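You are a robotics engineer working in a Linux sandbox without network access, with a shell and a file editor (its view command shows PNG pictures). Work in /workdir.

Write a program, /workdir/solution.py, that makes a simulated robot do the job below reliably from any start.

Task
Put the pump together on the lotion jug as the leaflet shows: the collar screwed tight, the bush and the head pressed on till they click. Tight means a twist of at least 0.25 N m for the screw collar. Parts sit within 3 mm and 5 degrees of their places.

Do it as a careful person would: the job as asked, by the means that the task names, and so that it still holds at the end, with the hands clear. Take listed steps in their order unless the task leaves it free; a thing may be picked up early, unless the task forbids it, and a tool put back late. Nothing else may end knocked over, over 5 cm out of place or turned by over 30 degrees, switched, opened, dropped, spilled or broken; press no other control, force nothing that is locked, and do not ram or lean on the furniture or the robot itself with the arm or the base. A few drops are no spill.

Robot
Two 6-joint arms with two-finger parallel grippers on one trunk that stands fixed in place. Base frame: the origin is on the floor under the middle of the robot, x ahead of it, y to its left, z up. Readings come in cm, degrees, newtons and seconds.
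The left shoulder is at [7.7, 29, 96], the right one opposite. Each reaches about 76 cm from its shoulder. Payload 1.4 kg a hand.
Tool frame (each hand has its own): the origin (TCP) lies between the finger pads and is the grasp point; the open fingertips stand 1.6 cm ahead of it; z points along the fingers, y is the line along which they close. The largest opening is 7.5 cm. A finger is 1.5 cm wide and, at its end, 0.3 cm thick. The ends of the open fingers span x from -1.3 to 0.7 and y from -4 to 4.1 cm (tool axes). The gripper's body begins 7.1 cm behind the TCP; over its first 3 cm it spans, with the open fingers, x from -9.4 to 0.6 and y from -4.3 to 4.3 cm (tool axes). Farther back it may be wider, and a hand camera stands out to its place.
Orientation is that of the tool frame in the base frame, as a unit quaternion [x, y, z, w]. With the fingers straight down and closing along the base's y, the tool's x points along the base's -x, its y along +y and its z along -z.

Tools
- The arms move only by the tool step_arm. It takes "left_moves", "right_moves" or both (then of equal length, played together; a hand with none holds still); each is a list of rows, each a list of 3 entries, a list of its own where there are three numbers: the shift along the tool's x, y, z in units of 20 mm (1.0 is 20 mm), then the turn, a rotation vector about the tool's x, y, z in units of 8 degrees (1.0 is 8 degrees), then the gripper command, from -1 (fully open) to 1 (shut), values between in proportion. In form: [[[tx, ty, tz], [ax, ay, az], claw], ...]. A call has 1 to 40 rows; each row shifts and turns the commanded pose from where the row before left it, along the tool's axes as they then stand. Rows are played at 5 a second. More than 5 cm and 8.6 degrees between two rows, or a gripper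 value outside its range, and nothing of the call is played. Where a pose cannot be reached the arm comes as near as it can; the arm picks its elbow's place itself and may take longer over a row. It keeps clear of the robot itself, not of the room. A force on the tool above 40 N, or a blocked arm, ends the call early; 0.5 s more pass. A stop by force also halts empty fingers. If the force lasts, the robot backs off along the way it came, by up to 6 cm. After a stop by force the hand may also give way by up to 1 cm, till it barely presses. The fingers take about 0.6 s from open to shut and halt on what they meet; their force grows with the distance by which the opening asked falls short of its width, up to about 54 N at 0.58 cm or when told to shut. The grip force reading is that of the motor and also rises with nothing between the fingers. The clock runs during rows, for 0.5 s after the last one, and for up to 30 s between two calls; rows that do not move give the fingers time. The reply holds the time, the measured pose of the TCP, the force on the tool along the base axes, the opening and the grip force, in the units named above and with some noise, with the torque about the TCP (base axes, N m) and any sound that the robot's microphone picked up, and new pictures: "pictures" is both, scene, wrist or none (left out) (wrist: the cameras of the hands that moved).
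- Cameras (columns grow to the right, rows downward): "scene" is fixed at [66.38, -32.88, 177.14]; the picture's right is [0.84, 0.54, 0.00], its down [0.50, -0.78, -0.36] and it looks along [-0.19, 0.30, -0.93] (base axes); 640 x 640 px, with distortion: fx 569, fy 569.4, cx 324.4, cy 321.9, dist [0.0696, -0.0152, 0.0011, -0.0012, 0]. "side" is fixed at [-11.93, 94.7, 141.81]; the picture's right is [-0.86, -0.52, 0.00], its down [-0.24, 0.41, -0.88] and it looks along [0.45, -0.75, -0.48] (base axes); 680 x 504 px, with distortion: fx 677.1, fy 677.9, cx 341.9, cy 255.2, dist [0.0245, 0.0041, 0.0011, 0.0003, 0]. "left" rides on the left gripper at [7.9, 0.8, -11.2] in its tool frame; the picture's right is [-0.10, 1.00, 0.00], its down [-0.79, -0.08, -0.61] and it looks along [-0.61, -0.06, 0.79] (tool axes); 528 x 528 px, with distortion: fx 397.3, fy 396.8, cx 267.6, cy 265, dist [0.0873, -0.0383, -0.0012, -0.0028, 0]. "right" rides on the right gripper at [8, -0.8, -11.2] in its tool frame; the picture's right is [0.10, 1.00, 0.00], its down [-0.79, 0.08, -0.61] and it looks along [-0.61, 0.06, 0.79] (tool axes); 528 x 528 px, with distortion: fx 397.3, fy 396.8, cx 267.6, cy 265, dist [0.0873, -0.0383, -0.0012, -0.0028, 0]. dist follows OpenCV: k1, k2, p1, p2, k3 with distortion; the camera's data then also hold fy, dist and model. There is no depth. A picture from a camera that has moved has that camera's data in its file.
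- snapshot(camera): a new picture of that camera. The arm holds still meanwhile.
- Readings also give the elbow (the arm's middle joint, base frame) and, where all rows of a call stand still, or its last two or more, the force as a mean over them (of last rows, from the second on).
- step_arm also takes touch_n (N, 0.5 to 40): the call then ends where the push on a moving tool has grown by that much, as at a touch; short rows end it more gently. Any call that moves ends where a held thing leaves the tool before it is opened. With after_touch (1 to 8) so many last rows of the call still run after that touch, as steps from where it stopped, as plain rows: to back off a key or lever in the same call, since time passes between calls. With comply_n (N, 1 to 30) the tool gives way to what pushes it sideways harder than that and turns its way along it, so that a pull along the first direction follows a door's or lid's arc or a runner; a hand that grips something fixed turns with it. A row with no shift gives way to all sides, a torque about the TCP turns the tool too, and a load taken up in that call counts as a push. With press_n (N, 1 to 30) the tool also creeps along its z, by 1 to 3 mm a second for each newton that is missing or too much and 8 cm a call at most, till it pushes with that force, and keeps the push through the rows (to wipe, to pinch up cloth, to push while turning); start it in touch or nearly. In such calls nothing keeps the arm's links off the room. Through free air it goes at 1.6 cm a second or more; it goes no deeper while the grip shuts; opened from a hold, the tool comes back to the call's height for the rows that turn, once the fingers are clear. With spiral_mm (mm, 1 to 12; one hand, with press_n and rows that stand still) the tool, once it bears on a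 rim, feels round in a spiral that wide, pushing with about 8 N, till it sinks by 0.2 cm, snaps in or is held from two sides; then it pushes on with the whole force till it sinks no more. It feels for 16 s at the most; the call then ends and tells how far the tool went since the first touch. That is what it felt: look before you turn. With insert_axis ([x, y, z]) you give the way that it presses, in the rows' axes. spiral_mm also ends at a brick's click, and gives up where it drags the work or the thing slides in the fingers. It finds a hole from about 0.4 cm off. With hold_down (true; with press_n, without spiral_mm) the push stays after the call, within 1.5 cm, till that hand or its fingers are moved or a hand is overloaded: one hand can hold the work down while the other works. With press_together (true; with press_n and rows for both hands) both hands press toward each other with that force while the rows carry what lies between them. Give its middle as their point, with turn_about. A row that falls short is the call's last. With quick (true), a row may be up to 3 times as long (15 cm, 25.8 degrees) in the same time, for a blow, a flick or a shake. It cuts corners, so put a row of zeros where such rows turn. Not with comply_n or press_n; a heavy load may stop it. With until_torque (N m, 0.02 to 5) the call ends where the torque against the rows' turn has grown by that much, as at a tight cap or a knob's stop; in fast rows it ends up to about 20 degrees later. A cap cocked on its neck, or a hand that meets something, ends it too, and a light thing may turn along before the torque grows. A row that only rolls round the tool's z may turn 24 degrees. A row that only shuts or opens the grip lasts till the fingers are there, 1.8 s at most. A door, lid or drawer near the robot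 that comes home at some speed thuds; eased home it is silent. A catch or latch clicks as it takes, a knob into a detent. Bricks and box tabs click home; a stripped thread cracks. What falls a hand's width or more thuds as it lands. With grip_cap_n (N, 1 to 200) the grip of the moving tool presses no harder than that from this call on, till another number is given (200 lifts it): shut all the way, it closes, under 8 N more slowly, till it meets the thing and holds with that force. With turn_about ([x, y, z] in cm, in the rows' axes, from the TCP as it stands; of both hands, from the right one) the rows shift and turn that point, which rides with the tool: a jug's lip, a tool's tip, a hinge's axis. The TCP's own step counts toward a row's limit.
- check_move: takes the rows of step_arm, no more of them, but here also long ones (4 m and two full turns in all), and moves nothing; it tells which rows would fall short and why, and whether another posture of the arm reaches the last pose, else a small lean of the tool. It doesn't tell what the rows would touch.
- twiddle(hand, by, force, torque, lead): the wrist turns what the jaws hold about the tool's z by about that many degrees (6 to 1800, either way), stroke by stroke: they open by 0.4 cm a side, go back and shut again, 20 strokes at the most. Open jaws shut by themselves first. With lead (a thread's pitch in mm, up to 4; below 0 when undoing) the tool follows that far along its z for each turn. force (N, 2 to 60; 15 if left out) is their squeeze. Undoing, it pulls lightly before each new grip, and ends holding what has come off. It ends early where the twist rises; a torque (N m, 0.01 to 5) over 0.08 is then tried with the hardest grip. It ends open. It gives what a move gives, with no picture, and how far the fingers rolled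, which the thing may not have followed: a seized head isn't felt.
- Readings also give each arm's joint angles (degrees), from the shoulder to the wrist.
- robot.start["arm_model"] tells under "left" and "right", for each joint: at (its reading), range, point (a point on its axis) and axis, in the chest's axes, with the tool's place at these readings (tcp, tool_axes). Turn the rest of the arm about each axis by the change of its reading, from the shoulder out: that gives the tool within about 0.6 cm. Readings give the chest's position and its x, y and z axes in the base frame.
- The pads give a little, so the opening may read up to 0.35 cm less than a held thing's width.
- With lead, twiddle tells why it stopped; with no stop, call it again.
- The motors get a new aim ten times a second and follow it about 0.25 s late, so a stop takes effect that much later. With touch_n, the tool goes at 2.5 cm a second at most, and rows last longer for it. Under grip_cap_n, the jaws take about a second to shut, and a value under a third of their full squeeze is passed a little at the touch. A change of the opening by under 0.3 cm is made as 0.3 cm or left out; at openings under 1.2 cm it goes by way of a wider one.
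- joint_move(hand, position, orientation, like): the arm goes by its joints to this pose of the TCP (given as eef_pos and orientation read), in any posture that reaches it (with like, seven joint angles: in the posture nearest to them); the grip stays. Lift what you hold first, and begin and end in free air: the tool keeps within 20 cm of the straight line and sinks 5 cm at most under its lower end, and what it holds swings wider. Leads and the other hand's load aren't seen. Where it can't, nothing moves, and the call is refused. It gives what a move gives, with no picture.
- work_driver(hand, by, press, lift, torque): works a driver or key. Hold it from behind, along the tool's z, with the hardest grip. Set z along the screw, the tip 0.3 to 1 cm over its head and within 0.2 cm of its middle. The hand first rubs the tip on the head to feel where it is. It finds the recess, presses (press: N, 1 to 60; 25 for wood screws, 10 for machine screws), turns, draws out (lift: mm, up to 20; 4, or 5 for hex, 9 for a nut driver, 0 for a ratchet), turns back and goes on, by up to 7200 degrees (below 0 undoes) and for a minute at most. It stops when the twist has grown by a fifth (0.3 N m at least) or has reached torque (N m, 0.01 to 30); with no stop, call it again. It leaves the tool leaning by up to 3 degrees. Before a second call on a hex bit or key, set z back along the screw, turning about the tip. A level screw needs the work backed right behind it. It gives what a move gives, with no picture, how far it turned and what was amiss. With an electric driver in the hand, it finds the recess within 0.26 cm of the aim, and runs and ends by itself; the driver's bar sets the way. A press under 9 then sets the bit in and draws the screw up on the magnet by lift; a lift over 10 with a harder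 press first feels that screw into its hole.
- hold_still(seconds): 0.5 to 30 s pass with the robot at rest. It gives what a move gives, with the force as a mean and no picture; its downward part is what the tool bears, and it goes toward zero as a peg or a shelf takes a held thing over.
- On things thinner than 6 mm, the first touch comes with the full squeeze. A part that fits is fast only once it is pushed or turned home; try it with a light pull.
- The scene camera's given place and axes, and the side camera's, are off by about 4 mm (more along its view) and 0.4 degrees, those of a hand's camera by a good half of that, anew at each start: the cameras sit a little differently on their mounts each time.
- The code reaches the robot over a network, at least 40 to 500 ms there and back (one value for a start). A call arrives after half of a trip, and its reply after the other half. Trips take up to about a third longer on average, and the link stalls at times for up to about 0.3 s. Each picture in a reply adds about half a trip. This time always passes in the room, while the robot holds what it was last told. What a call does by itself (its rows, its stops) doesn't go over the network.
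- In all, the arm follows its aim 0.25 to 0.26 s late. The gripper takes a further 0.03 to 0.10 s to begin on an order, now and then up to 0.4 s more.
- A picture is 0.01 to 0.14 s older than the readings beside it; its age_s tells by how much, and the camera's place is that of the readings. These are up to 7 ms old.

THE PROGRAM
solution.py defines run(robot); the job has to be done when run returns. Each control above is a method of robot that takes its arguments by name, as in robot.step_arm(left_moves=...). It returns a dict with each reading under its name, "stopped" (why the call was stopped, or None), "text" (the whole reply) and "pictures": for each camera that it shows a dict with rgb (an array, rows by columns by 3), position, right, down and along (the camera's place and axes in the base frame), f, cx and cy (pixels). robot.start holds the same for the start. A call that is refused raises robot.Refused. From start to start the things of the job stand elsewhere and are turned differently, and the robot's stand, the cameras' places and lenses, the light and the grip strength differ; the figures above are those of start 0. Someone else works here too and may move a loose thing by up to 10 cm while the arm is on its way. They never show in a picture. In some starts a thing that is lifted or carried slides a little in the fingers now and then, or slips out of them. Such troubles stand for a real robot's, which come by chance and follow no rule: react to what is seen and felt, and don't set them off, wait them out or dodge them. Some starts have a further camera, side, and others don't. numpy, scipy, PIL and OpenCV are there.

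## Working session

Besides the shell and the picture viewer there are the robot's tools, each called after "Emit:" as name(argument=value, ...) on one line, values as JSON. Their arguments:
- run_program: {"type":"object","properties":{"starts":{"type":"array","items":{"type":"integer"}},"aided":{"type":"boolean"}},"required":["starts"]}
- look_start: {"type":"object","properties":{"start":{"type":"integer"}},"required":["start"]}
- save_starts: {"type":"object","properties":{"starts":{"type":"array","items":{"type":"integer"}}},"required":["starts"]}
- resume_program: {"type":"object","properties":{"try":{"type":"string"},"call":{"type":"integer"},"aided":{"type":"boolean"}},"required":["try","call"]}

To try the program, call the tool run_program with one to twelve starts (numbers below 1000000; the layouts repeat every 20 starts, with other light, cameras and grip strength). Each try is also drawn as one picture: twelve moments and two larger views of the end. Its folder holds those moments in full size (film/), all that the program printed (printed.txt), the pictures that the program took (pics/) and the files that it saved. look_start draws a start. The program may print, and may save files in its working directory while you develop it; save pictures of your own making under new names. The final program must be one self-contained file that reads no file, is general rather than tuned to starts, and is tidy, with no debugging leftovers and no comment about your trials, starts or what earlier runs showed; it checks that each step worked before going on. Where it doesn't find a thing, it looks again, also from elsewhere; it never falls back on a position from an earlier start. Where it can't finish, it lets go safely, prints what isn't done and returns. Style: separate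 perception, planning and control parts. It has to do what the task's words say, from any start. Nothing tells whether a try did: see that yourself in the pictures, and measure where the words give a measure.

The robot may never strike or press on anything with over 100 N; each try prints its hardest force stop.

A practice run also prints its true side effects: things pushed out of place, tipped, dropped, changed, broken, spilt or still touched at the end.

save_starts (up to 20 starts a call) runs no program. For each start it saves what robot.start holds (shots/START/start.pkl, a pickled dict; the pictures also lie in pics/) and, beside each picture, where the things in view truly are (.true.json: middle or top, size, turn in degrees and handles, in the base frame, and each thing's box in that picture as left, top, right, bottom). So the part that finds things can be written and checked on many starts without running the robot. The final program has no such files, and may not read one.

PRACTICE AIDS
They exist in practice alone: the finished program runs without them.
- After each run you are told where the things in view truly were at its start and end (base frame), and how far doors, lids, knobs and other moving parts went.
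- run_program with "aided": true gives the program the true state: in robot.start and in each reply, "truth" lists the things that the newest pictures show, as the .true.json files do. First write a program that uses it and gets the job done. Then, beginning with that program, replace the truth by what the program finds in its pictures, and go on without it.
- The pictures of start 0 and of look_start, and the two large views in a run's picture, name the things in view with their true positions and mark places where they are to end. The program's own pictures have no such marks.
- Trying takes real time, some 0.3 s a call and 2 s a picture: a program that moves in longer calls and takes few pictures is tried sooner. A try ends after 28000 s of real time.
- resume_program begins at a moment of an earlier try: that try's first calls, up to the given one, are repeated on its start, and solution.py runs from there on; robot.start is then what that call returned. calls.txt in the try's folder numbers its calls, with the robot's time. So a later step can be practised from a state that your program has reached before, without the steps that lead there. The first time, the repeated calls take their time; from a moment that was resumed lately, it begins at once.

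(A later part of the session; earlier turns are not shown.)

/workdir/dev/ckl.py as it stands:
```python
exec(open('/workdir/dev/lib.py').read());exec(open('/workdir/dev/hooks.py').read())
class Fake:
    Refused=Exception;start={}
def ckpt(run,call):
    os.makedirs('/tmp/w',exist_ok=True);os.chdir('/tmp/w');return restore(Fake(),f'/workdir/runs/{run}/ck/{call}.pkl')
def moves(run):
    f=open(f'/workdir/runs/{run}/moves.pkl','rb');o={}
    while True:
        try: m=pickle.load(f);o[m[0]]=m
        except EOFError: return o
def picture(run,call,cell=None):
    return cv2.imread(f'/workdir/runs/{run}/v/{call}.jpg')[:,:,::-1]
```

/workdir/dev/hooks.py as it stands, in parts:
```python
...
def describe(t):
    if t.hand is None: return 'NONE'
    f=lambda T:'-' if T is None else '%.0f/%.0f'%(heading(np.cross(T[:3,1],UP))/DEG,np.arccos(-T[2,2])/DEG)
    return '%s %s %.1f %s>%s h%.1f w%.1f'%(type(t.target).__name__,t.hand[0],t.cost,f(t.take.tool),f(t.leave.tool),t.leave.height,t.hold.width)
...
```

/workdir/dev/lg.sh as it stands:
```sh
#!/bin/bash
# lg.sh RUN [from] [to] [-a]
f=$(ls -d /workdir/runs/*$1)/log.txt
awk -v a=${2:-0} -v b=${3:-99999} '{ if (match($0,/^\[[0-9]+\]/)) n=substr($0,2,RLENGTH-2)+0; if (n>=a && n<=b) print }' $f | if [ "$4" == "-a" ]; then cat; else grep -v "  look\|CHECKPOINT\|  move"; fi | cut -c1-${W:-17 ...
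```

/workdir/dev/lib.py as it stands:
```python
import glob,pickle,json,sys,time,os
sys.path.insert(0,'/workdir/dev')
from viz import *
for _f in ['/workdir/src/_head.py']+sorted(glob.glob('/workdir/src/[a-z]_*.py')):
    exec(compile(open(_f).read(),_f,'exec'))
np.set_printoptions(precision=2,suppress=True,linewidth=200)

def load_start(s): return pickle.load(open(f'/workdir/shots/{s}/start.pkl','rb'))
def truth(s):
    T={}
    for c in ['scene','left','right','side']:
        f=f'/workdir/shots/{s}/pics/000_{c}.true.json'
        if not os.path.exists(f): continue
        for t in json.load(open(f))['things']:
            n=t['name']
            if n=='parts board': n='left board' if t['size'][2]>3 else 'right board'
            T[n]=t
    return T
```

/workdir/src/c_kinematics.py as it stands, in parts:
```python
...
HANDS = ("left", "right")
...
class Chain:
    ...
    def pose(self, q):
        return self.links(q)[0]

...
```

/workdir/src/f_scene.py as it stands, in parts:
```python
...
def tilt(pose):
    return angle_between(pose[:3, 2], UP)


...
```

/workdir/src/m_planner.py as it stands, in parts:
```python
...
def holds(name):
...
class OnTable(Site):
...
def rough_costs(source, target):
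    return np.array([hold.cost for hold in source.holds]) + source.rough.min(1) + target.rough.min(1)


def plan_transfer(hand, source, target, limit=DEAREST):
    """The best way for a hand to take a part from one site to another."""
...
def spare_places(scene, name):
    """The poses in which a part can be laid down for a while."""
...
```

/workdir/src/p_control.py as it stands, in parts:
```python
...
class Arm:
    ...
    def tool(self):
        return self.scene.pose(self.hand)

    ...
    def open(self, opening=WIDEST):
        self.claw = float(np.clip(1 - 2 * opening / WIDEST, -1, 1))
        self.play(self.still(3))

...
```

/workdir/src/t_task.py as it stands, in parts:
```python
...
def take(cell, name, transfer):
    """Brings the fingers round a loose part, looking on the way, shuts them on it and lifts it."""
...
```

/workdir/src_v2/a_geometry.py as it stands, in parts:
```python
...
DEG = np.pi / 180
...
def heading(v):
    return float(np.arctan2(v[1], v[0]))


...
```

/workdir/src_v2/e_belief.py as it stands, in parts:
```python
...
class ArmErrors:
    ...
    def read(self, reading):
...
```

```bash
cd /workdir; for r in 026_start19 027_start11 029_start5; do echo "== $r"; W=140 dev/lg.sh $r | grep -v "on jug\|grasp error\|opening" | head -75; done; grep -E "^\[(49[6-9]|50[0-9])\]" runs/026_start19/replies.txt | sed -E 's/^(\[[0-9]+\]).*right_eef_pos: (\[[^]]*\]).*right_force: (\[[^]]*\]).*right_ft_torque: (\[[^]]*\]).*right_joint angles: (\[[^]]*\]).*chest axes: [^|]*/\1 \2 F\3 M\4 \5/' | cut -c1-200
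```

```text
== 026_start19
[483] head OnJug r 0.2 ->11/40 h0.0 w3.8
[491] miss [-0.11  0.28  0.  ] turn 0.60 height -0.03
[495] miss [0.06 0.13 0.  ] turn 0.32 height -0.11
[499] miss [-0.01  0.13  0.  ] turn 0.28 height -0.20
[500] down 0 [-0.08 -0.23  0.  ] 0.63 probe 0.45
[501] down at 0.68 for 0.45
[505] SOUND snap
[510]    TRUTH head [50.7, -12.9, 92.6] tilt 1 yaw -94.00 @ 510 belief-true [-0.17 -0.25  0.06]
[514] END DONE real 583 cpu 7 sim 1110.10
== 027_start11
[543] clip OnTable r 14.0 30/50>-58/11 h0.0 w3.4
[555] clip OnTable r 10.9 ->-60/27 h0.0 w1.1
[563] clip OnTable r 10.9 30/nan>31/1 h0.0 w2.0
[574] clip OnTable r 8.8 ->30/0 h0.0 w2.0
[581] clip OnTable r 10.9 30/nan>30/1 h0.0 w2.0
[592] clip OnTable r 8.8 ->30/0 h0.0 w2.0
[600] clip OnTable r 10.9 30/nan>29/1 h0.0 w2.0
[610] clip OnTable r 8.8 ->30/0 h0.0 w2.0
[617] clip OnTable r 10.9 30/0>30/1 h0.0 w2.0
[627] clip OnTable r 8.8 ->30/1 h0.0 w2.0
[634] clip OnTable r 10.9 30/0>30/1 h0.0 w2.0
[643] clip OnTable r 8.8 ->30/0 h0.0 w2.0
[651] clip OnTable r 10.9 30/0>30/1 h0.0 w2.0
[660] clip OnTable r 8.9 ->30/4 h0.0 w2.0
[668] clip OnTable r 10.9 30/0>30/0 h0.0 w2.0
[679] clip OnTable r 8.8 ->29/0 h0.0 w2.0
[687] clip OnTable r 10.9 30/0>30/1 h0.0 w2.0
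[698] clip OnTable r 8.8 ->30/0 h0.0 w2.0
[705] clip OnTable r 24.2 -61/32>-61/31 h0.0 w2.6
[715] clip OnJug r 7.9 ->-32/90 h0.1 w2.6
[723] miss [0.15 0.24 0.  ] turn 1.36 height -0.07
[727] miss [-0.04  0.3   0.  ] turn 0.85 height -0.06
[731] miss [-0.01  0.14  0.  ] turn 0.73 height 0.02
[735] miss [-0.1   0.02  0.  ] turn 0.63 height 0.03
[736] down 0 [ 0.13 -0.27  0.  ] 1.80 probe 1.80
[738] down at 0.06 for 0.15
[742] rests clip height 0.03 miss [-0.04 -0.12  0.  ] turn 0.54
[742]    TRUTH clip [53.3, -2.9, 90.2] tilt 0 yaw -92.00 @ 742 belief-true [ 0.76 -0.34 -0.03]
[742] head OnTable r 2.6 79/0>-22/0 h0.0 w3.8
[754] head OnTable r 2.1 ->-23/0 h0.0 w3.8
[762] head OnJug r 0.6 8/40>-3/40 h0.0 w3.8
[772] head OnJug r 0.3 ->-3/40 h0.0 w3.8
[780] miss [-0.05  0.03  0.  ] turn 0.85 height -0.21
[781] down 0 [-0.36  0.2   0.  ] 1.30 probe 0.45
[783] down 1 [ 0.05 -0.01  0.  ] 1.06 probe 0.45
[784] down at 1.06 for 0.45
[789] SOUND snap
[794]    TRUTH head [50.7, -2.9, 92.7] tilt 1 yaw -93.00 @ 794 belief-true [ 0.68 -0.28  0.01]
[798] END DONE real 1041 cpu 163 sim 1895.40
== 029_start5
[139] spring OnJug l 2.9 81/20>-1/70 h4.8 w2.5
[150] spring OnJug l 1.3 ->-59/69 h4.8 w2.5
[158] miss [0.07 0.19 0.  ] turn 0.67 height 0.03
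[162] miss [0.2  0.16 0.  ] turn 0.59 height -0.11
[166] miss [0.07 0.15 0.  ] turn 0.38 height -0.09
[170] miss [ 0.07 -0.07  0.  ] turn 0.49 height -0.05
[171] down 0 [ 0.06 -0.05  0.  ] 5.48 probe 5.60
[173] down at 4.76 for 4.80
[177] rests spring height 0.00 miss [0. 0. 0.] turn 0.00
[177]    TRUTH spring [42.4, 6.9, 83.4] tilt 180 yaw 15.00 @ 177 belief-true [ 0.31 -0.05  0.  ]
[177] piston OnJug l 0.1 10/20>-30/20 h0.2 w1.8
[189] piston OnJug l 0.0 ->-30/20 h0.2 w1.8
[197] miss [-0.   -0.04  0.  ] turn 0.37 height 0.04
[198] down 0 [0.05 0.08 0.  ] 1.14 probe 1.10
[200] down at 0.07 for 0.20
[204] rests piston height -0.05 miss [0.03 0.01 0.  ] turn 0.96
[204]    TRUTH piston [42.4, 6.9, 89.2] tilt 0 yaw -148.00 @ 204 belief-true [ 0.27 -0.09 -0.14]
[204] bush OnJug r 3.0 6/2>-71/70 h0.7 w3.2
[216] bush OnJug r 2.7 ->-71/69 h1.2 w3.2
[224] miss [ 0.01 -0.07  0.  ] turn 0.30 height -0.14
[225] down 0 [-0.04 -0.    0.  ] 3.79 probe 3.60
[227] down at 1.09 for 1.20
[231] rests bush height 0.13 miss [-0.07 -0.07  0.  ] turn 0.83
[241] press error [-0.04 -0.12  0.1 ]
[246] SOUND snap
[252] pressed ['snap'] 0.02
[252]    TRUTH bush [42.4, 6.9, 88.3] tilt 0 yaw -14.00 @ 252 belief-true [ 0.28 -0.1  -0.01]
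[256] END DONE real 262 cpu 17 sim 548.60
[496] [52.96, -13.29, 95.6] F[0.2, -0.2, -1.3] M[0.04, -0.05, 0.04] [20.6, 26.1, 0.0, 83.0, 33.5, 95.0, 7.6]
[497] [52.8, -13.38, 94.46] F[1.7, -0.5, 0.6] M[-0.03, 0.08, 0.05] [20.6, 26.2, 0.0, 85.4, 31.3, 95.2, 7.6]
[500] [52.89, -13.14, 93.61] F[1.1, 0.8, 4.0] M[-0.02, 0.06, 0.05] [20.9, 26.1, 0.0, 87.9, 28.0, 95.6, 7.7]
[502] [52.92, -13.18, 93.6] F[-1.9, -1.2, 3.4] M[-0.04, 0.03, 0.06] [20.9, 26.2, 0.0, 87.9, 28.0, 95.6, 7.7]
[503] [52.97, -13.14, 93.35] F[-1.9, -1.1, 10.5] M[-0.07, 0.19, 0.01] [21.0, 26.2, 0.0, 88.6, 26.9, 95.9, 7.7]
[504] [52.85, -13.19, 93.06] F[-5.5, -1.8, 13.6] M[-0.04, 0.09, 0.01] [21.0, 26.3, 0.0, 89.0, 26.7, 95.8, 7.7]
[505] [52.82, -13.31, 92.64] F[-4.7, -1.7, 11.4] M[0.0, 0.03, 0.0] [20.8, 26.7, 0.0, 89.2, 26.5, 95.7, 7.7]| heard: snap
[506] [52.96, -13.3, 92.93] F[-2.3, -0.3, 4.3] M[0.0, 0.02, -0.01] [20.8, 26.4, 0.0, 89.1, 26.3, 95.7, 7.7]
[507] [52.95, -13.29, 92.98] F[0.1, 0.2, -0.2] M[0.02, 0.01, 0.02] [20.9, 26.4, 0.0, 89.1, 26.3, 95.8, 7.7]
[508] [49.87, -13.85, 96.77] F[1.6, 0.8, 0.5] M[0.03, -0.03, 0.0] [21.8, 18.0, 0.0, 92.2, 31.4, 96.4, 8.2]
```

```bash
cd /workdir; W=140 dev/lg.sh 028_start8 | grep -v "on jug\|grasp error\|opening" | head -50
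```

```text
[593] head OnTable r 9.8 -23/43>-23/43 h0.0 w3.8
[605] head OnTable r 9.2 ->-21/46 h0.0 w3.8
[613] head OnTable r 9.2 -24/15>-23/15 h0.0 w3.8
[623] head OnTable r 7.9 ->-23/15 h0.0 w3.8
[631] head OnTable r 9.2 -24/15>-23/15 h0.0 w3.8
[642] head OnTable r 7.9 ->-23/15 h0.0 w3.8
[650] head OnTable r 9.2 -24/15>-23/15 h0.0 w3.8
[661] head OnTable r 8.1 ->-22/17 h0.0 w3.8
[669] head OnTable r 9.3 -24/16>-23/15 h0.0 w3.8
[679] head OnTable r 7.9 ->-23/15 h0.0 w3.8
[687] head OnTable r 9.2 -25/15>-23/15 h0.0 w3.8
[698] head OnTable r 8.0 ->-23/16 h0.0 w3.8
[706] head OnTable r 9.3 -24/16>-23/15 h0.0 w3.8
[717] head OnTable r 7.9 ->-23/15 h0.0 w3.8
[725] head OnTable r 9.2 -23/15>-23/15 h0.0 w3.8
[736] head OnTable r 7.9 ->-23/15 h0.0 w3.8
[744] head OnTable r 9.2 -24/15>-23/15 h0.0 w3.8
[754] head OnTable r 8.0 ->-23/16 h0.0 w3.8
[762] head OnTable r 9.2 -24/15>-23/15 h0.0 w3.8
[772] head OnTable r 8.0 ->-23/16 h0.0 w3.8
[780] head OnTable r 9.2 -24/15>-23/15 h0.0 w3.8
[791] head OnTable r 7.9 ->-23/15 h0.0 w3.8
[799] head OnTable r 9.2 -24/15>-23/15 h0.0 w3.8
[810] head OnTable r 7.8 ->-23/14 h0.0 w3.8
[818] head OnTable r 9.2 -24/15>-23/15 h0.0 w3.8
[829] head OnTable r 7.9 ->-23/15 h0.0 w3.8
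[837] head OnTable r 9.2 -24/15>-23/15 h0.0 w3.8
[848] head OnTable r 8.1 ->-22/17 h0.0 w3.7
[856] head OnTable r 9.2 -23/15>-23/15 h0.0 w3.8
[866] head OnTable r 7.9 ->-22/16 h0.0 w3.8
[874] GIVE UP the head would not go into place
[877] END ['head'] real 971 cpu 107 sim 1997.10
```

```bash
cd /workdir
cat > dev/t9.py <<'EOF'
exec(open('/workdir/dev/ckl.py').read())
cell=ckpt('028_start8',613);sc=cell.scene;name='head';pose=sc.pose(name);print(pose)
H=holds(name);print(len(H))
def hd(h):
    T=h.tool;return 'w%.1f close %.0f zdir %s'%(h.width,heading(T[:3,1])/DEG,T[:3,2].round(2))
import collections
print(collections.Counter((h.width,round(heading(h.tool[:3,1])/DEG)%180) for h in H))
for hand in HANDS:
    src=OnTable(sc,hand,name,pose,H);res=[]
    for p in spare_places(sc,name):
        if tilt(p)<0.1:
            tg=OnTable(sc,hand,name,p,H);r=rough_costs(src,tg).min()
            if r<20:
                t=plan_transfer(hand,src,tg,30);res.append((round(t.cost,1),round(r,1),describe(t),t.hand and (hd(t.hold),round(t.take.cost,1),round(t.leave.cost,1))))
    print(hand,sorted(res,key=lambda r:r[0])[:4])
print('from the best side poses')
for hand in HANDS:
  ups=[OnTable(sc,hand,name,p,H) for p in spare_places(sc,name) if tilt(p)<0.1];res=[]
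  for p in spare_places(sc,name):
    if 1<tilt(p)<1.4 and p[2,1]*pose[2,1]>0:
        src=OnTable(sc,hand,name,p,H);tg=min(ups,key=lambda tg:rough_costs(src,tg).min());r=rough_costs(src,tg).min()
        if r<20:
            t=plan_transfer(hand,src,tg,30);res.append((round(t.cost,1),round(r,1),p[:2,3].round(),round(heading(p[:3,0])/DEG),describe(t),t.hand and (hd(t.hold),round(t.take.cost,1),round(t.leave.cost,1))))
  for r in sorted(res,key=lambda r:r[0])[:4]: print(hand,r)
EOF
OMP_NUM_THREADS=1 python dev/t9.py 2>&1 | sed 's/np.float64//g'
```

```text
[[  0.54  -0.16   0.82  46.96]
 [  0.81   0.36  -0.46 -29.47]
 [ -0.22   0.92   0.33  76.58]
 [  0.     0.     0.     1.  ]]
1924
Counter({(3.76, 90): 248, (3.76, 105): 248, (3.76, 75): 248, (3.76, 120): 188, (3.76, 60): 188, (3.76, 135): 144, (3.76, 45): 144, (2.5, 90): 40, (2.5, 150): 40, (2.5, 165): 40, (2.5, 0): 40, (2.5, 15): 40, (2.5, 30): 40, (2.5, 120): 38, (2.5, 60): 38, (2.5, 135): 37, (2.5, 45): 37, (2.5, 105): 34, (2.5, 75): 34, (3.76, 150): 29, (3.76, 30): 29})
left []
right [((8.3), (2.4), 'OnTable r 8.3 -24/18>-44/60 h0.0 w3.8', ('w3.8 close 30 zdir [ 0.43 -0.75 -0.5 ]', (0.7), (6.9))), ((8.3), (2.4), 'OnTable r 8.3 -24/18>-29/60 h0.0 w3.8', ('w3.8 close 30 zdir [ 0.43 -0.75 -0.5 ]', (0.7), (6.9))), ((8.6), (2.7), 'OnTable r 8.6 -24/18>-60/60 h0.0 w3.8', ('w3.8 close 30 zdir [ 0.43 -0.75 -0.5 ]', (0.7), (7.2))), ((8.9), (3.0), 'OnTable r 8.9 -24/18>18/60 h0.0 w3.8', ('w3.8 close 30 zdir [ 0.43 -0.75 -0.5 ]', (0.7), (7.5)))]
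from the best side poses
left ((2.0), (1.9), array([45., 11.]), -147, 'OnTable l 2.0 -47/50>42/20 h0.0 w3.8', ('w3.8 close -150 zdir [ 0.17 -0.3  -0.94]', (1.1), (0.2)))
left ((2.2), (2.1), array([45., 10.]), -163, 'OnTable l 2.2 -62/50>42/20 h0.0 w3.8', ('w3.8 close -150 zdir [ 0.17 -0.3  -0.94]', (1.3), (0.2)))
left ((2.4), (2.3), array([45., 10.]), -179, 'OnTable l 2.4 -78/50>42/20 h0.0 w3.8', ('w3.8 close -150 zdir [ 0.17 -0.3  -0.94]', (1.4), (0.2)))
left ((2.4), (1.9), array([44., 11.]), -132, 'OnTable l 2.4 -31/50>42/20 h0.0 w3.8', ('w3.8 close -150 zdir [ 0.17 -0.3  -0.94]', (1.5), (0.2)))
right ((1.9), (1.8), array([42., 11.]), -53, 'OnTable r 1.9 47/50>73/20 h0.0 w3.8', ('w3.8 close -150 zdir [ 0.17 -0.3  -0.94]', (1.0), (0.3)))
right ((1.9), (1.8), array([42., 11.]), -38, 'OnTable r 1.9 63/50>73/20 h0.0 w3.8', ('w3.8 close -150 zdir [ 0.17 -0.3  -0.94]', (1.0), (0.3)))
right ((2.0), (1.9), array([41., 11.]), -22, 'OnTable r 2.0 79/50>73/20 h0.0 w3.8', ('w3.8 close -150 zdir [ 0.17 -0.3  -0.94]', (1.0), (0.3)))
right ((2.0), (1.8), array([ 48., -26.]), -100, 'OnTable r 2.0 0/50>73/20 h0.0 w3.8', ('w3.8 close -150 zdir [ 0.17 -0.3  -0.94]', (1.0), (0.3)))
```

```bash
cd /workdir; ls; wc -l src/*
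```

```text
build.py
dev
pics
runs
shots
solution.py
src
src_v0
src_v1
src_v2
start0
tab.py
     9 src/_head.py
   334 src/a_geometry.py
   145 src/b_parts.py
    90 src/c_kinematics.py
   255 src/d_view.py
   166 src/e_belief.py
   285 src/f_scene.py
   167 src/g_finder.py
   478 src/m_planner.py
   189 src/p_control.py
   144 src/s_looking.py
   360 src/t_task.py
  2622 total
```

```bash
cd /workdir; cat src/m_planner.py
```

```text
# ======================================================================================
# Planning: clearance, routes, grasps and viewpoints
# ======================================================================================

BITES = ((-0.2, 0.0), (-0.1, 0.45), (0.0, 0.8), (0.15, 1.05))       # x and z of the spot on the pads
TIP_BITES = ((0.35, 1.2), (0.5, 1.3))
STEEPEST_CANT = 0.85            # sine of the angle by which one finger may be above the other
APPROACH = 5.0                  # how far back along the fingers a reach begins
CRUISE = 9.5                    # height over the table at which the hands travel, above any loose part
DEAREST, DETOUR = 9.0, 1.5      # the highest cost of a transfer, and the cost of laying a part down between two
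LEVERS = np.array([55, 55, 45, 25, 20, 12])     # how far the hand may be from each joint
FLIP = spin(np.pi, (1, 0, 0))


def thinned(points, spacing):
    return points[np.unique(np.round(points / spacing), axis=0, return_index=True)[1]]


def finger_points(shape):
    points = np.vstack([shape.corners, shape.edges[shape.creased, 0], shape.skin[:, 0]])
    near_tip = points[:, 2] > -1.5
    return np.vstack([shape.corners, thinned(points[near_tip], 0.45), thinned(points[~near_tip], 1.2)])


FINGER_POINTS = [finger_points(shape) for shape in FINGERS]
PALM_POINTS = thinned(np.vstack([PALM.edges[:, 0], PALM.skin[:, 0]]), 2.0)
CAMERA_POINTS = np.vstack([CAMERA_BODY.corners, CAMERA_BODY.edges[:, 0]])


def pad_points(opening):
    return np.vstack([points + [0, side * opening / 2, 0] for points, side in zip(FINGER_POINTS, SIDES)])


def bulk(scene, hand, q, opening):
    """Balls, as rows of x, y, z and radius, that cover an arm as the robot does in keeping its arms apart."""
    tool, joints, _ = scene.arms[hand].chain.links(q)
    limbs = [(*point, 6.0) for a, b in zip(joints[1:3], joints[2:4]) for point in np.linspace(a, b, 5)[1:]]
    half = opening / 2
    balls = np.array([(-0.3, half, 0, 1.6), (-2, half + 0.5, -3.2, 2.8), (-4.4, 2, -8, 5.8)])
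    balls = np.vstack([balls, balls * [1, -1, 1, 1], (-4.4, 0, -14, 5), (*scene.mounts[hand][:3, 3], 3.5)])
    balls[:, :3] = apply(tool, balls[:, :3])
    return np.vstack([limbs, (*joints[4], 6.5), balls])


class Room:
    """What one hand has to keep clear of: the things, and the other arm as it is or as it is going to be."""

    def __init__(self, scene, hand, without=(), other_bulk=None):
        self.scene, self.hand, self.other_bulk = scene, hand, other_bulk
        if other_bulk is None:
            self.other_bulk = bulk(scene, other(hand), scene.arms[other(hand)].q, scene.openings[other(hand)])
        self.solids = [(solid, inv(pose), apply(pose, solid.centre))
                       for shape, pose in scene.solids([*without, scene.held_by(hand)]) for solid in shape.solids]
        self.body = np.vstack([PALM_POINTS, apply(scene.mounts[hand], CAMERA_POINTS)])

    def arm_gap(self, q):
        mine, others = bulk(self.scene, self.hand, q, self.scene.openings[self.hand]), self.other_bulk
        return float((np.linalg.norm(mine[:, None, :3] - others[:, :3], axis=2) - mine[:, 3:] - others[:, 3]).min())

    def distance(self, points, enough=3.0):
        nearest = min(enough, points[:, 2].min() - TABLE)
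        low, high = points.min(0), points.max(0)
        for solid, back, centre in self.solids:
            if np.linalg.norm(centre - np.clip(centre, low, high)) < solid.radius + nearest:
                near = points[np.sum((points - centre) ** 2, 1) < (solid.radius + max(nearest, 0)) ** 2]
                if len(near):
                    nearest = min(nearest, solid.distance(apply(back, near)).min())
        return float(nearest)

    def clearance(self, tools, opening, load=np.zeros((0, 3)), enough=3.0):
        """The least gap around the hand, and what it carries, at these poses of the tool."""
        front = np.vstack([pad_points(opening), load])
        for tool in np.reshape(tools, (-1, 4, 4)):
            enough = self.distance(apply(tool, front), enough)
            enough = self.distance(apply(tool, self.body), enough + 0.3) - 0.3
        return enough


def plan_route(scene, hand, goal):
    """Joint waypoints to the goal: straight if that is free, else with the arm lifted between."""
    arm, room, held = scene.arms[hand], Room(scene, hand), scene.held_by(hand)
    load = apply(scene.belief.poses[held], thinned(SHAPES[held].skin[:, 0], 0.9)) if held else np.zeros((0, 3))

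    @cache
    def waypoint(end, lift):
        q = (arm.q, goal)[end] + np.array([0, -1, 0, 0.7, 0, 0]) * lift * DEG
        return np.clip(q, arm.chain.limits[0] + 2 * DEG, arm.chain.limits[1] - 2 * DEG) if lift else q

    @cache
    def free(a, b):
        """The least gap on a straight way, which is looked at the more closely the tighter it gets."""
        start, end, share, least = waypoint(*a), waypoint(*b), 0.0, np.inf
        length = np.abs(end - start) @ LEVERS + 1e-6
        while True:
            q = start + min(share, 1) * (end - start)
            tool = arm.pose_at(q)
            height = apply(tool, np.vstack([load, FINGERTIP * UP]))[:, 2].min() - TABLE
            clearance = min(room.clearance(tool, scene.openings[hand], load), room.arm_gap(q))
            least = min(least, clearance, 2.0 + 0.25 * (height - CRUISE) if a[0] != b[0] else np.inf)
            if share >= 1:
                return least
            share += 1.5 * max(clearance, 0.8) / length

    ends = [free((end, 0), (end, 0)) for end in (0, 1)]
    best = (-np.inf, None)
    for first, last in sorted(product((0, 5, 11, 19, 30), repeat=2), key=lambda lifts: sum(lifts) + max(lifts)):
        stops = [(0, 0), (0, first), (1, last), (1, 0)]
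        wanted = [0.7 * ends[0], min(2.0, 0.7 * ends[0] + first, 0.7 * ends[1] + last), 0.7 * ends[1]]
        spare = min(free(a, b) - min(want, want / 0.7) for a, b, want in zip(stops, stops[1:], wanted))
        if spare > best[0]:
            best = (spare, [waypoint(*stop) for stop in dict.fromkeys(stops)][1:])
        if spare > -0.02:
            break
    return best[1]


@dataclass
class Hold:
    """A way to hold a part: the tool in the part's frame, short of the part's own symmetry."""
    tool: np.ndarray
    width: float
    cost: float
    makeshift: bool = False


@cache
def holds(name):
    part, found = PARTS[name], []
    if part.form == "ball":
        return [Hold(frame([-x, 0, -z]), part.grips[0][1], 0.1 * z + 4 * max(x - 0.15, 0)) for x, z in BITES + TIP_BITES]
    arounds = [a for a in range(-180, 180, 15) if min(abs(a), 180 - abs(a)) < part.sway] if part.form == "keyed" else [0]
    options = product(enumerate(part.grips), arounds, range(-150, 151, 10), BITES, {part.wall, -part.wall})
    for (rank, (height, width)), around, lean, (x, z), y in options:
        tool = frame([0, 0, height]) @ pointing(around * DEG, lean * DEG) @ frame([-x, y, -z])
        if (part.shape.distance(apply(tool, pad_points(width + 0.3))).min() > 0.06
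                and PALM.distance(apply(inv(tool), part.shape.corners)).min() > 0.3):
            found.append(Hold(tool, width, 0.4 * rank + 0.4 * z + 0.3 * abs(np.sin(around * DEG))))
    for side, around in product(SIDES, range(10)) if part.flange else ():
        height, radius, thickness = part.flange
        tool = spin(around * DEG) @ frame([0, 0, height]) @ spin(side * np.pi / 2, (1, 0, 0))
        found.append(Hold(backed(tool, FINGERTIP + radius), thickness, 1.8))
    return found


def makeshift_holds(name, pose):
    """Holds round the middle of a part from all sides, which leave it to settle between the fingers as it will."""
    shape, found = SHAPES[name], []
    for azimuth, lean, (x, z) in product(range(0, 360, 15), range(-50, 61, 10), BITES):
        tool = frame(shape.centre, pose[:3, :3].T) @ pointing(azimuth * DEG, lean * DEG) @ frame([-x, 0, -z])
        across = apply(inv(tool), shape.corners)[:, 1]
        if (width := np.ptp(across)) < WIDEST - 1.5:
            found.append(Hold(tool @ frame([0, across.min() + width / 2, 0]), width, z + 0.5 * width, makeshift=True))
    return found


@cache
def symmetries(name):
    """The changes of a part's frame that leave it the same."""
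    part, azimuths = PARTS[name], np.arange(0, 360, 10) * DEG
    if part.form == "ball":
        return np.array([spin(azimuth) @ spin(cant * DEG, (1, 0, 0)) @ pointing(0, lean * DEG)
                         for azimuth, cant, lean in product(azimuths, (0, 18, -18, 30, -30), range(0, 61, 10))])
    same = [spin(azimuth) for azimuth in azimuths] if part.form == "round" else [np.eye(4)]
    return np.array(same + [FLIP @ T for T in same if part.reversible])


def like(name, pose, reference):
    """Of the poses that leave a part the same, the one nearest to the reference."""
    part = PARTS[name]
    if part.form == "ball":
        return frame(pose[:3, 3], reference[:3, :3])
    if part.reversible and pose[:3, 2] @ reference[:3, 2] < 0:
        pose = pose @ FLIP
    if part.form == "round":
        return frame(pose[:3, 3], rot_between(reference[:3, 2], pose[:3, 2]) @ reference[:3, :3])
    return pose


def difference(name, pose, reference):
    """How far a part is from a reference pose, in cm and in degrees."""
    step = gap(like(name, pose, reference), reference)
    return size(step[:3]), size(step[3:]) / DEG


def lifted(tools, height):
    return frame([0, 0, height]) @ tools


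def backed(tools, distance):
    return tools @ frame([0, 0, -distance])


def lowest(name, pose):
    return apply(pose, SHAPES[name].corners)[:, 2].min()


def posture_cost(arm, tools, others):
    """How awkward the tool's poses are for the arm, given the other poses that go with each."""
    q, room = arm.solve(tools)
    for poses in others:
        room = np.minimum(room, arm.solve(poses)[1])
    cost = (2.0 * np.maximum(1 - room / (14 * DEG), 0) ** 2 + 0.15 * q[..., 5] ** 2 + 0.5 * (q[..., 4] - np.pi / 2) ** 2
            + 8.0 * tools[..., 2, 1] ** 2)
    return np.where((room > 1.5 * DEG) & (np.abs(tools[..., 2, 1]) < STEEPEST_CANT), cost, np.inf)


def mishap_cost(scene, hand, tools):
    """The cost of trying much the same poses as have gone wrong before."""
    cost = np.zeros(len(tools))
    for failed in (tool for each, tool in scene.mishaps if each == hand):
        nearby = np.linalg.norm(tools[:, :3, 3] - failed[:3, 3], axis=1) < 5
        cost += nearby * (0.2 + 0.7 * np.exp(-2 * np.sum((tools - failed)[:, :3, :3] ** 2, (1, 2))))
    return cost


def tightness_cost(clearance, wanted):
    return 1.5 * max(1 - clearance / wanted, 0) ** 2 + 12 * max(0.08 - clearance, 0)


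@dataclass
class Stance:
    """Where the tool is as the fingers shut or open, and how wide they are to be when open."""
    tool: np.ndarray
    opening: float
    cost: float
    height: float = 0.0


class Site:
    """A place where a part is to be taken or left; all its holds are rated roughly, the best of them closely."""

    def __init__(self, scene, hand, name, pose, ways):
        self.part, self.holds, self.pose = PARTS[name], ways, pose
        self.room = Room(scene, hand, [name])
        pose = frame(pose[:3, 3]) if self.part.form == "ball" else pose
        self.tools = (pose @ symmetries(name))[None] @ np.array([hold.tool for hold in ways])[:, None]
        self.rough = np.full(self.tools.shape[:2], np.inf)
        likely = (self.tools[..., 2, 2] < 0.15) & (np.abs(self.tools[..., 2, 1]) < STEEPEST_CANT)
        tools = self.tools[likely]
        self.rough[likely] = self.rate_roughly(scene.arms[hand], tools) + mishap_cost(scene, hand, tools)
        self.known = {}

    def stance(self, index):
        if index not in self.known:
            best = Stance(None, 0, np.inf)
            for k in np.argsort(self.rough[index]):
                if self.rough[index, k] >= best.cost:
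                    break
                stance = self.rate_closely(self.tools[index, k], self.holds[index])
                stance.cost += self.rough[index, k]
                best = min(best, stance, key=lambda each: each.cost)
            self.known[index] = best
        return self.known[index]


class OnTable(Site):
    CORNERS = np.array([(0.67, 0, 1.46, 1), (-0.41, 0, 1.46, 1), (-1.55, 0, 0.3, 1), (9.6, 0, -11.2, 1), (-9.5, 0, -4.8, 1)])

    def rate_roughly(self, arm, tools):
        lowest = (tools[:, 2] @ self.CORNERS.T).min(1)
        cost = posture_cost(arm, tools, [lifted(tools, 2.5), backed(tools, APPROACH)]) + 1.2 * (1 + tools[:, 2, 2])
        return np.where(lowest > TABLE - 0.05, cost, np.inf)

    def rate_closely(self, tool, hold):
        stances = []
        for slack, cost in ((1.5, 0.0), (0.8, 0.5)):
            opening = min(hold.width + slack, WIDEST)
            clearance = self.room.clearance([tool, backed(tool, 1.5), backed(tool, APPROACH)], opening, enough=0.5)
            clearance = min(clearance, self.room.clearance(tool, hold.width, enough=0.5))
            stances.append(Stance(tool, opening, cost + tightness_cost(clearance, 0.45)))
            if clearance > 0.25:
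                break
        return min(stances, key=lambda stance: stance.cost)


class OnJug(Site):
    def __init__(self, scene, hand, name, ways):
        self.top, self.side, self.mount = clear_height(scene, name), SIDES[HANDS.index(hand)], scene.mounts[hand]
        super().__init__(scene, hand, name, seat_pose(scene, name), ways)

    def rate_roughly(self, arm, tools):
        low = lifted(tools, self.part.let_go[0])
        cost = posture_cost(arm, low, [lifted(tools, self.top), backed(low, APPROACH)])
        crossing = np.maximum(self.side * tools[:, 1, 2], 0)
        seen_end_on = unit(tools[:, :3, :3] @ self.mount[:3, 3])[:, 2] > np.cos(29 * DEG)
        return cost + 1.5 * (np.arccos(-tools[:, 2, 2]) - 20 * DEG) ** 2 + 12 * crossing ** 2 + 1.5 * seen_end_on

    def rate_closely(self, tool, hold):
        stances, opening = [], min(hold.width + 1.0, WIDEST)
        for rank, height in enumerate(self.part.let_go):
            pose = lifted(tool, height)
            clearance = min(self.room.clearance(pose, width, enough=0.3) for width in (hold.width, opening))
            stances.append(Stance(tool, opening, 0.25 * rank + tightness_cost(clearance, 0.25), height))
            if clearance > 0.2:
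                break
        return min(stances, key=lambda stance: stance.cost)


class InHand:
    """Stands in for the site of a part that is held already."""

    def __init__(self, scene, hand, name):
        pose = scene.belief.poses[name]
        self.holds = [Hold(frame(-pose[:3, 3]) if PARTS[name].form == "ball" else inv(pose), scene.openings[hand] + 0.1, 0.0)]
        self.rough = np.zeros((1, 1))

    def stance(self, index):
        return Stance(None, 0, 0.0)


@dataclass
class Transfer:
    hand: str = None
    hold: Hold = None
    take: Stance = None
    leave: Stance = None
    target: Site = None
    cost: float = np.inf


def rough_costs(source, target):
    return np.array([hold.cost for hold in source.holds]) + source.rough.min(1) + target.rough.min(1)


def plan_transfer(hand, source, target, limit=DEAREST):
    """The best way for a hand to take a part from one site to another."""
    rough, best = rough_costs(source, target), Transfer(cost=limit)
    for index in np.argsort(rough):
        if rough[index] >= best.cost:
            break
        hold, take = source.holds[index], source.stance(index)
        if hold.cost + take.cost + target.rough[index].min() < best.cost:
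            leave = target.stance(index)
            best = cheapest([best, Transfer(hand, hold, take, leave, target, hold.cost + take.cost + leave.cost)])
    return best


def cheapest(options):
    return min(options, key=lambda option: option.cost)


def mouth(scene, name):
    """The middle of the top of the thing that centres a part."""
    onto = PARTS[name].onto
    return apply(scene.pose(onto), [0, 0, SHAPES[onto].corners[:, 2].max()])


def seat_pose(scene, name):
    """Where a part is to end: upright over the neck, its front toward the label."""
    pose = scene.pose("jug") @ frame([0, 0, PARTS[name].seat]) @ spin(np.pi)
    pose[:2, 3] = mouth(scene, name)[:2]
    return pose


def height_over_seat(scene, name):
    return scene.pose(name)[2, 3] - seat_pose(scene, name)[2, 3]


def miss(scene, name):
    """The level shift that brings a part's axis into the middle of the mouth that it has to pass."""
    pose, middle = like(name, scene.pose(name), np.eye(4)), mouth(scene, name)
    return middle - pose[:3, 3] - pose[:3, 2] * (middle[2] - pose[2, 3]) / pose[2, 2]


def clear_height(scene, name):
    """How high over its seat a part has to be, to pass over all that is fitted."""
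    top = max(apply(scene.pose(each), SHAPES[each].corners)[:, 2].max() for each in scene.assembly() if each != name)
    return max(top - lowest(name, seat_pose(scene, name)) + 1.5, PARTS[name].let_go[-1] + 1.0)


def free_spots(scene, name):
    """For each hand, a level spot with room all round and within easy reach."""
    grid = table_grid((scene.front_edge() + 9, 62), (-46, 46), 1.0).reshape(-1, 3)
    grid[:, 2] = scene.support(grid)
    room = np.full(len(grid), SHAPES[name].radius + 3.5)
    for thing in scene.things([name]):
        local = apply(inv(scene.pose(thing)), grid + [0, 0, 0.3])
        if thing in BOARDS:
            room = np.minimum(room, 2.0 + np.abs(np.abs(local[:, :2]).max(1) - 12.75))
        room = np.min([room] + [solid.distance(local) for solid in SHAPES[thing].solids[thing in BOARDS:]], axis=0)
    return [grid[np.argmax(room - 0.1 * np.linalg.norm(grid[:, :2] - [38, 20 * side], axis=1))] for side in SIDES]


def spare_places(scene, name):
    """The poses in which a part can be laid down for a while."""
    others = scene.solids([name])
    for spot, rest in product(free_spots(scene, name), list(resting_poses(name))):
        points = apply(frame(spot) @ rest, SHAPES[name].corners) + [0, 0, 0.35]
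        steady = np.ptp(points[:, 2]) < 8
        if steady and all(shape.distance(apply(inv(place), points)).min() > 0.3 for shape, place in others):
            yield frame(spot) @ rest


def plan_relay(scene, name, sources, limit):
    """The best way to lay a part down elsewhere, so that it can be fitted from there, or from a further place."""
    poses, best = list(spare_places(scene, name)), Transfer(cost=limit)
    if not poses:
        return best
    seats = {hand: OnJug(scene, hand, name, holds(name)) for hand in HANDS}
    sites = {hand: [OnTable(scene, hand, name, pose, holds(name)) for pose in poses] for hand in HANDS}
    direct = np.min([[rough_costs(site, seats[hand]).min() for site in sites[hand]] for hand in HANDS], 0)
    indirect = DEAREST + np.array([tilt(pose) for pose in poses])
    for hand in HANDS:
        rough = np.array([site.rough.min(1) for site in sites[hand]])
        onward = (rough + direct[:, None]).min(0) + [hold.cost for hold in holds(name)]
        indirect = np.minimum(indirect, 2 * DETOUR + (rough + onward).min(1))

    def target(hand, k):
        ways = sources[hand].holds
        return sites[hand][k] if ways is holds(name) else OnTable(scene, hand, name, poses[k], ways)

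    options = sorted((rough_costs(source, target(hand, k)).min() + min(direct[k], indirect[k]), hand, k)
                     for hand, source in sources.items() for k in range(len(poses)))
    for rough, hand, k in options[:30]:
        if rough + DETOUR < best.cost and (first := plan_transfer(hand, sources[hand], target(hand, k), 2 * DEAREST)).hand:
            first.cost += DETOUR + cheapest(plan_transfer(each, sites[each][k], seats[each], indirect[k]) for each in HANDS).cost
            best = cheapest([best, first])
    return best


def plan_move(scene, name, direct=True):
    """The next transfer of a part: onto the jug if that is easy enough, else to a better place on the table."""
    holder, pose, best = scene.belief.parents[name], scene.pose(name), Transfer()

    def sources(ways):
        return {holder: InHand(scene, holder, name)} if holder else {
            hand: OnTable(scene, hand, name, pose, ways) for hand in HANDS}

    proper = sources(holds(name))
    if direct:
        best = cheapest(plan_transfer(hand, source, OnJug(scene, hand, name, source.holds)) for hand, source in proper.items())
    if best.cost > 5.0:
        relay = plan_relay(scene, name, proper, best.cost if best.hand else np.inf)
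        best = relay if relay.hand else best
    if not holder and (best.hand is None or best.take.cost > DEAREST):
        relay = plan_relay(scene, name, sources(makeshift_holds(name, pose)), best.cost if best.hand else np.inf)
        best = relay if relay.hand else best
    return best


def plan_reach(scene, name, point, spot, opening, sweep=0.0):
    """The hand, and the turn of its tool, that best brings a spot of the tool to a point over the jug.

    The tool has to be able to turn clockwise by the sweep from there.
    """
    best = (np.inf, None, None)
    for hand in HANDS:
        arm, room = scene.arms[hand], Room(scene, hand, [name])
        ahead = heading(point - arm.chain.base) + sweep / 2
        options = np.array(list(product(np.arange(-40, 41, 10), np.arange(10, 51, 5)))) * DEG
        tools = np.array([[frame(point) @ pointing(ahead + turn - part * sweep, lean) @ frame(-np.array(spot))
                           for part in (0, 0.5, 1)] for turn, lean in options])
        costs = posture_cost(arm, tools, [backed(tools, APPROACH)]).max(1) + 3 * options[:, 1] ** 2
        for index in np.argsort(costs):
            if costs[index] < best[0]:
                cost = costs[index] + tightness_cost(room.clearance(tools[index], opening, enough=0.6), 0.6)
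                best = (cost, hand, tools[index, 0, :3, :3]) if cost < best[0] else best
    return best[1:]


def plan_view(scene, hand, point, distance, lean=25, swing=0, other_bulk=None):
    """Joint angles from which the hand's camera has the point in the free part of its picture.

    The hand comes from its shoulder's side, swung round by so many degrees.
    """
    arm, room = scene.arms[hand], Room(scene, hand, other_bulk=other_bulk)
    azimuth = heading(point - arm.chain.base) + swing * DEG
    options = np.array(list(product(range(-90, 91, 10), range(-5, 61, 5), (1, 1.15, 1.35, 1.7, 2.2)))) * [DEG, DEG, distance]
    spot = scene.mounts[hand][:3, :3] @ unit([0, -0.3, 1])
    tools = np.array([frame(point) @ pointing(azimuth + turn, slant) @ frame(-scene.mounts[hand][:3, 3] - far * spot)
                      for turn, slant, far in options])
    costs = (posture_cost(arm, tools, []) + 3 * options[:, 0] ** 2 + 3 * (options[:, 1] - lean * DEG) ** 2
             + 2 * (options[:, 2] / distance - 1))
    for index in np.argsort(costs)[:np.isfinite(costs).sum()]:
        q = arm.solve(tools[index])[0]
        if room.arm_gap(q) > 1.8 and room.clearance(tools[index], scene.openings[hand]) > 2.0:
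            return q
    return None
```

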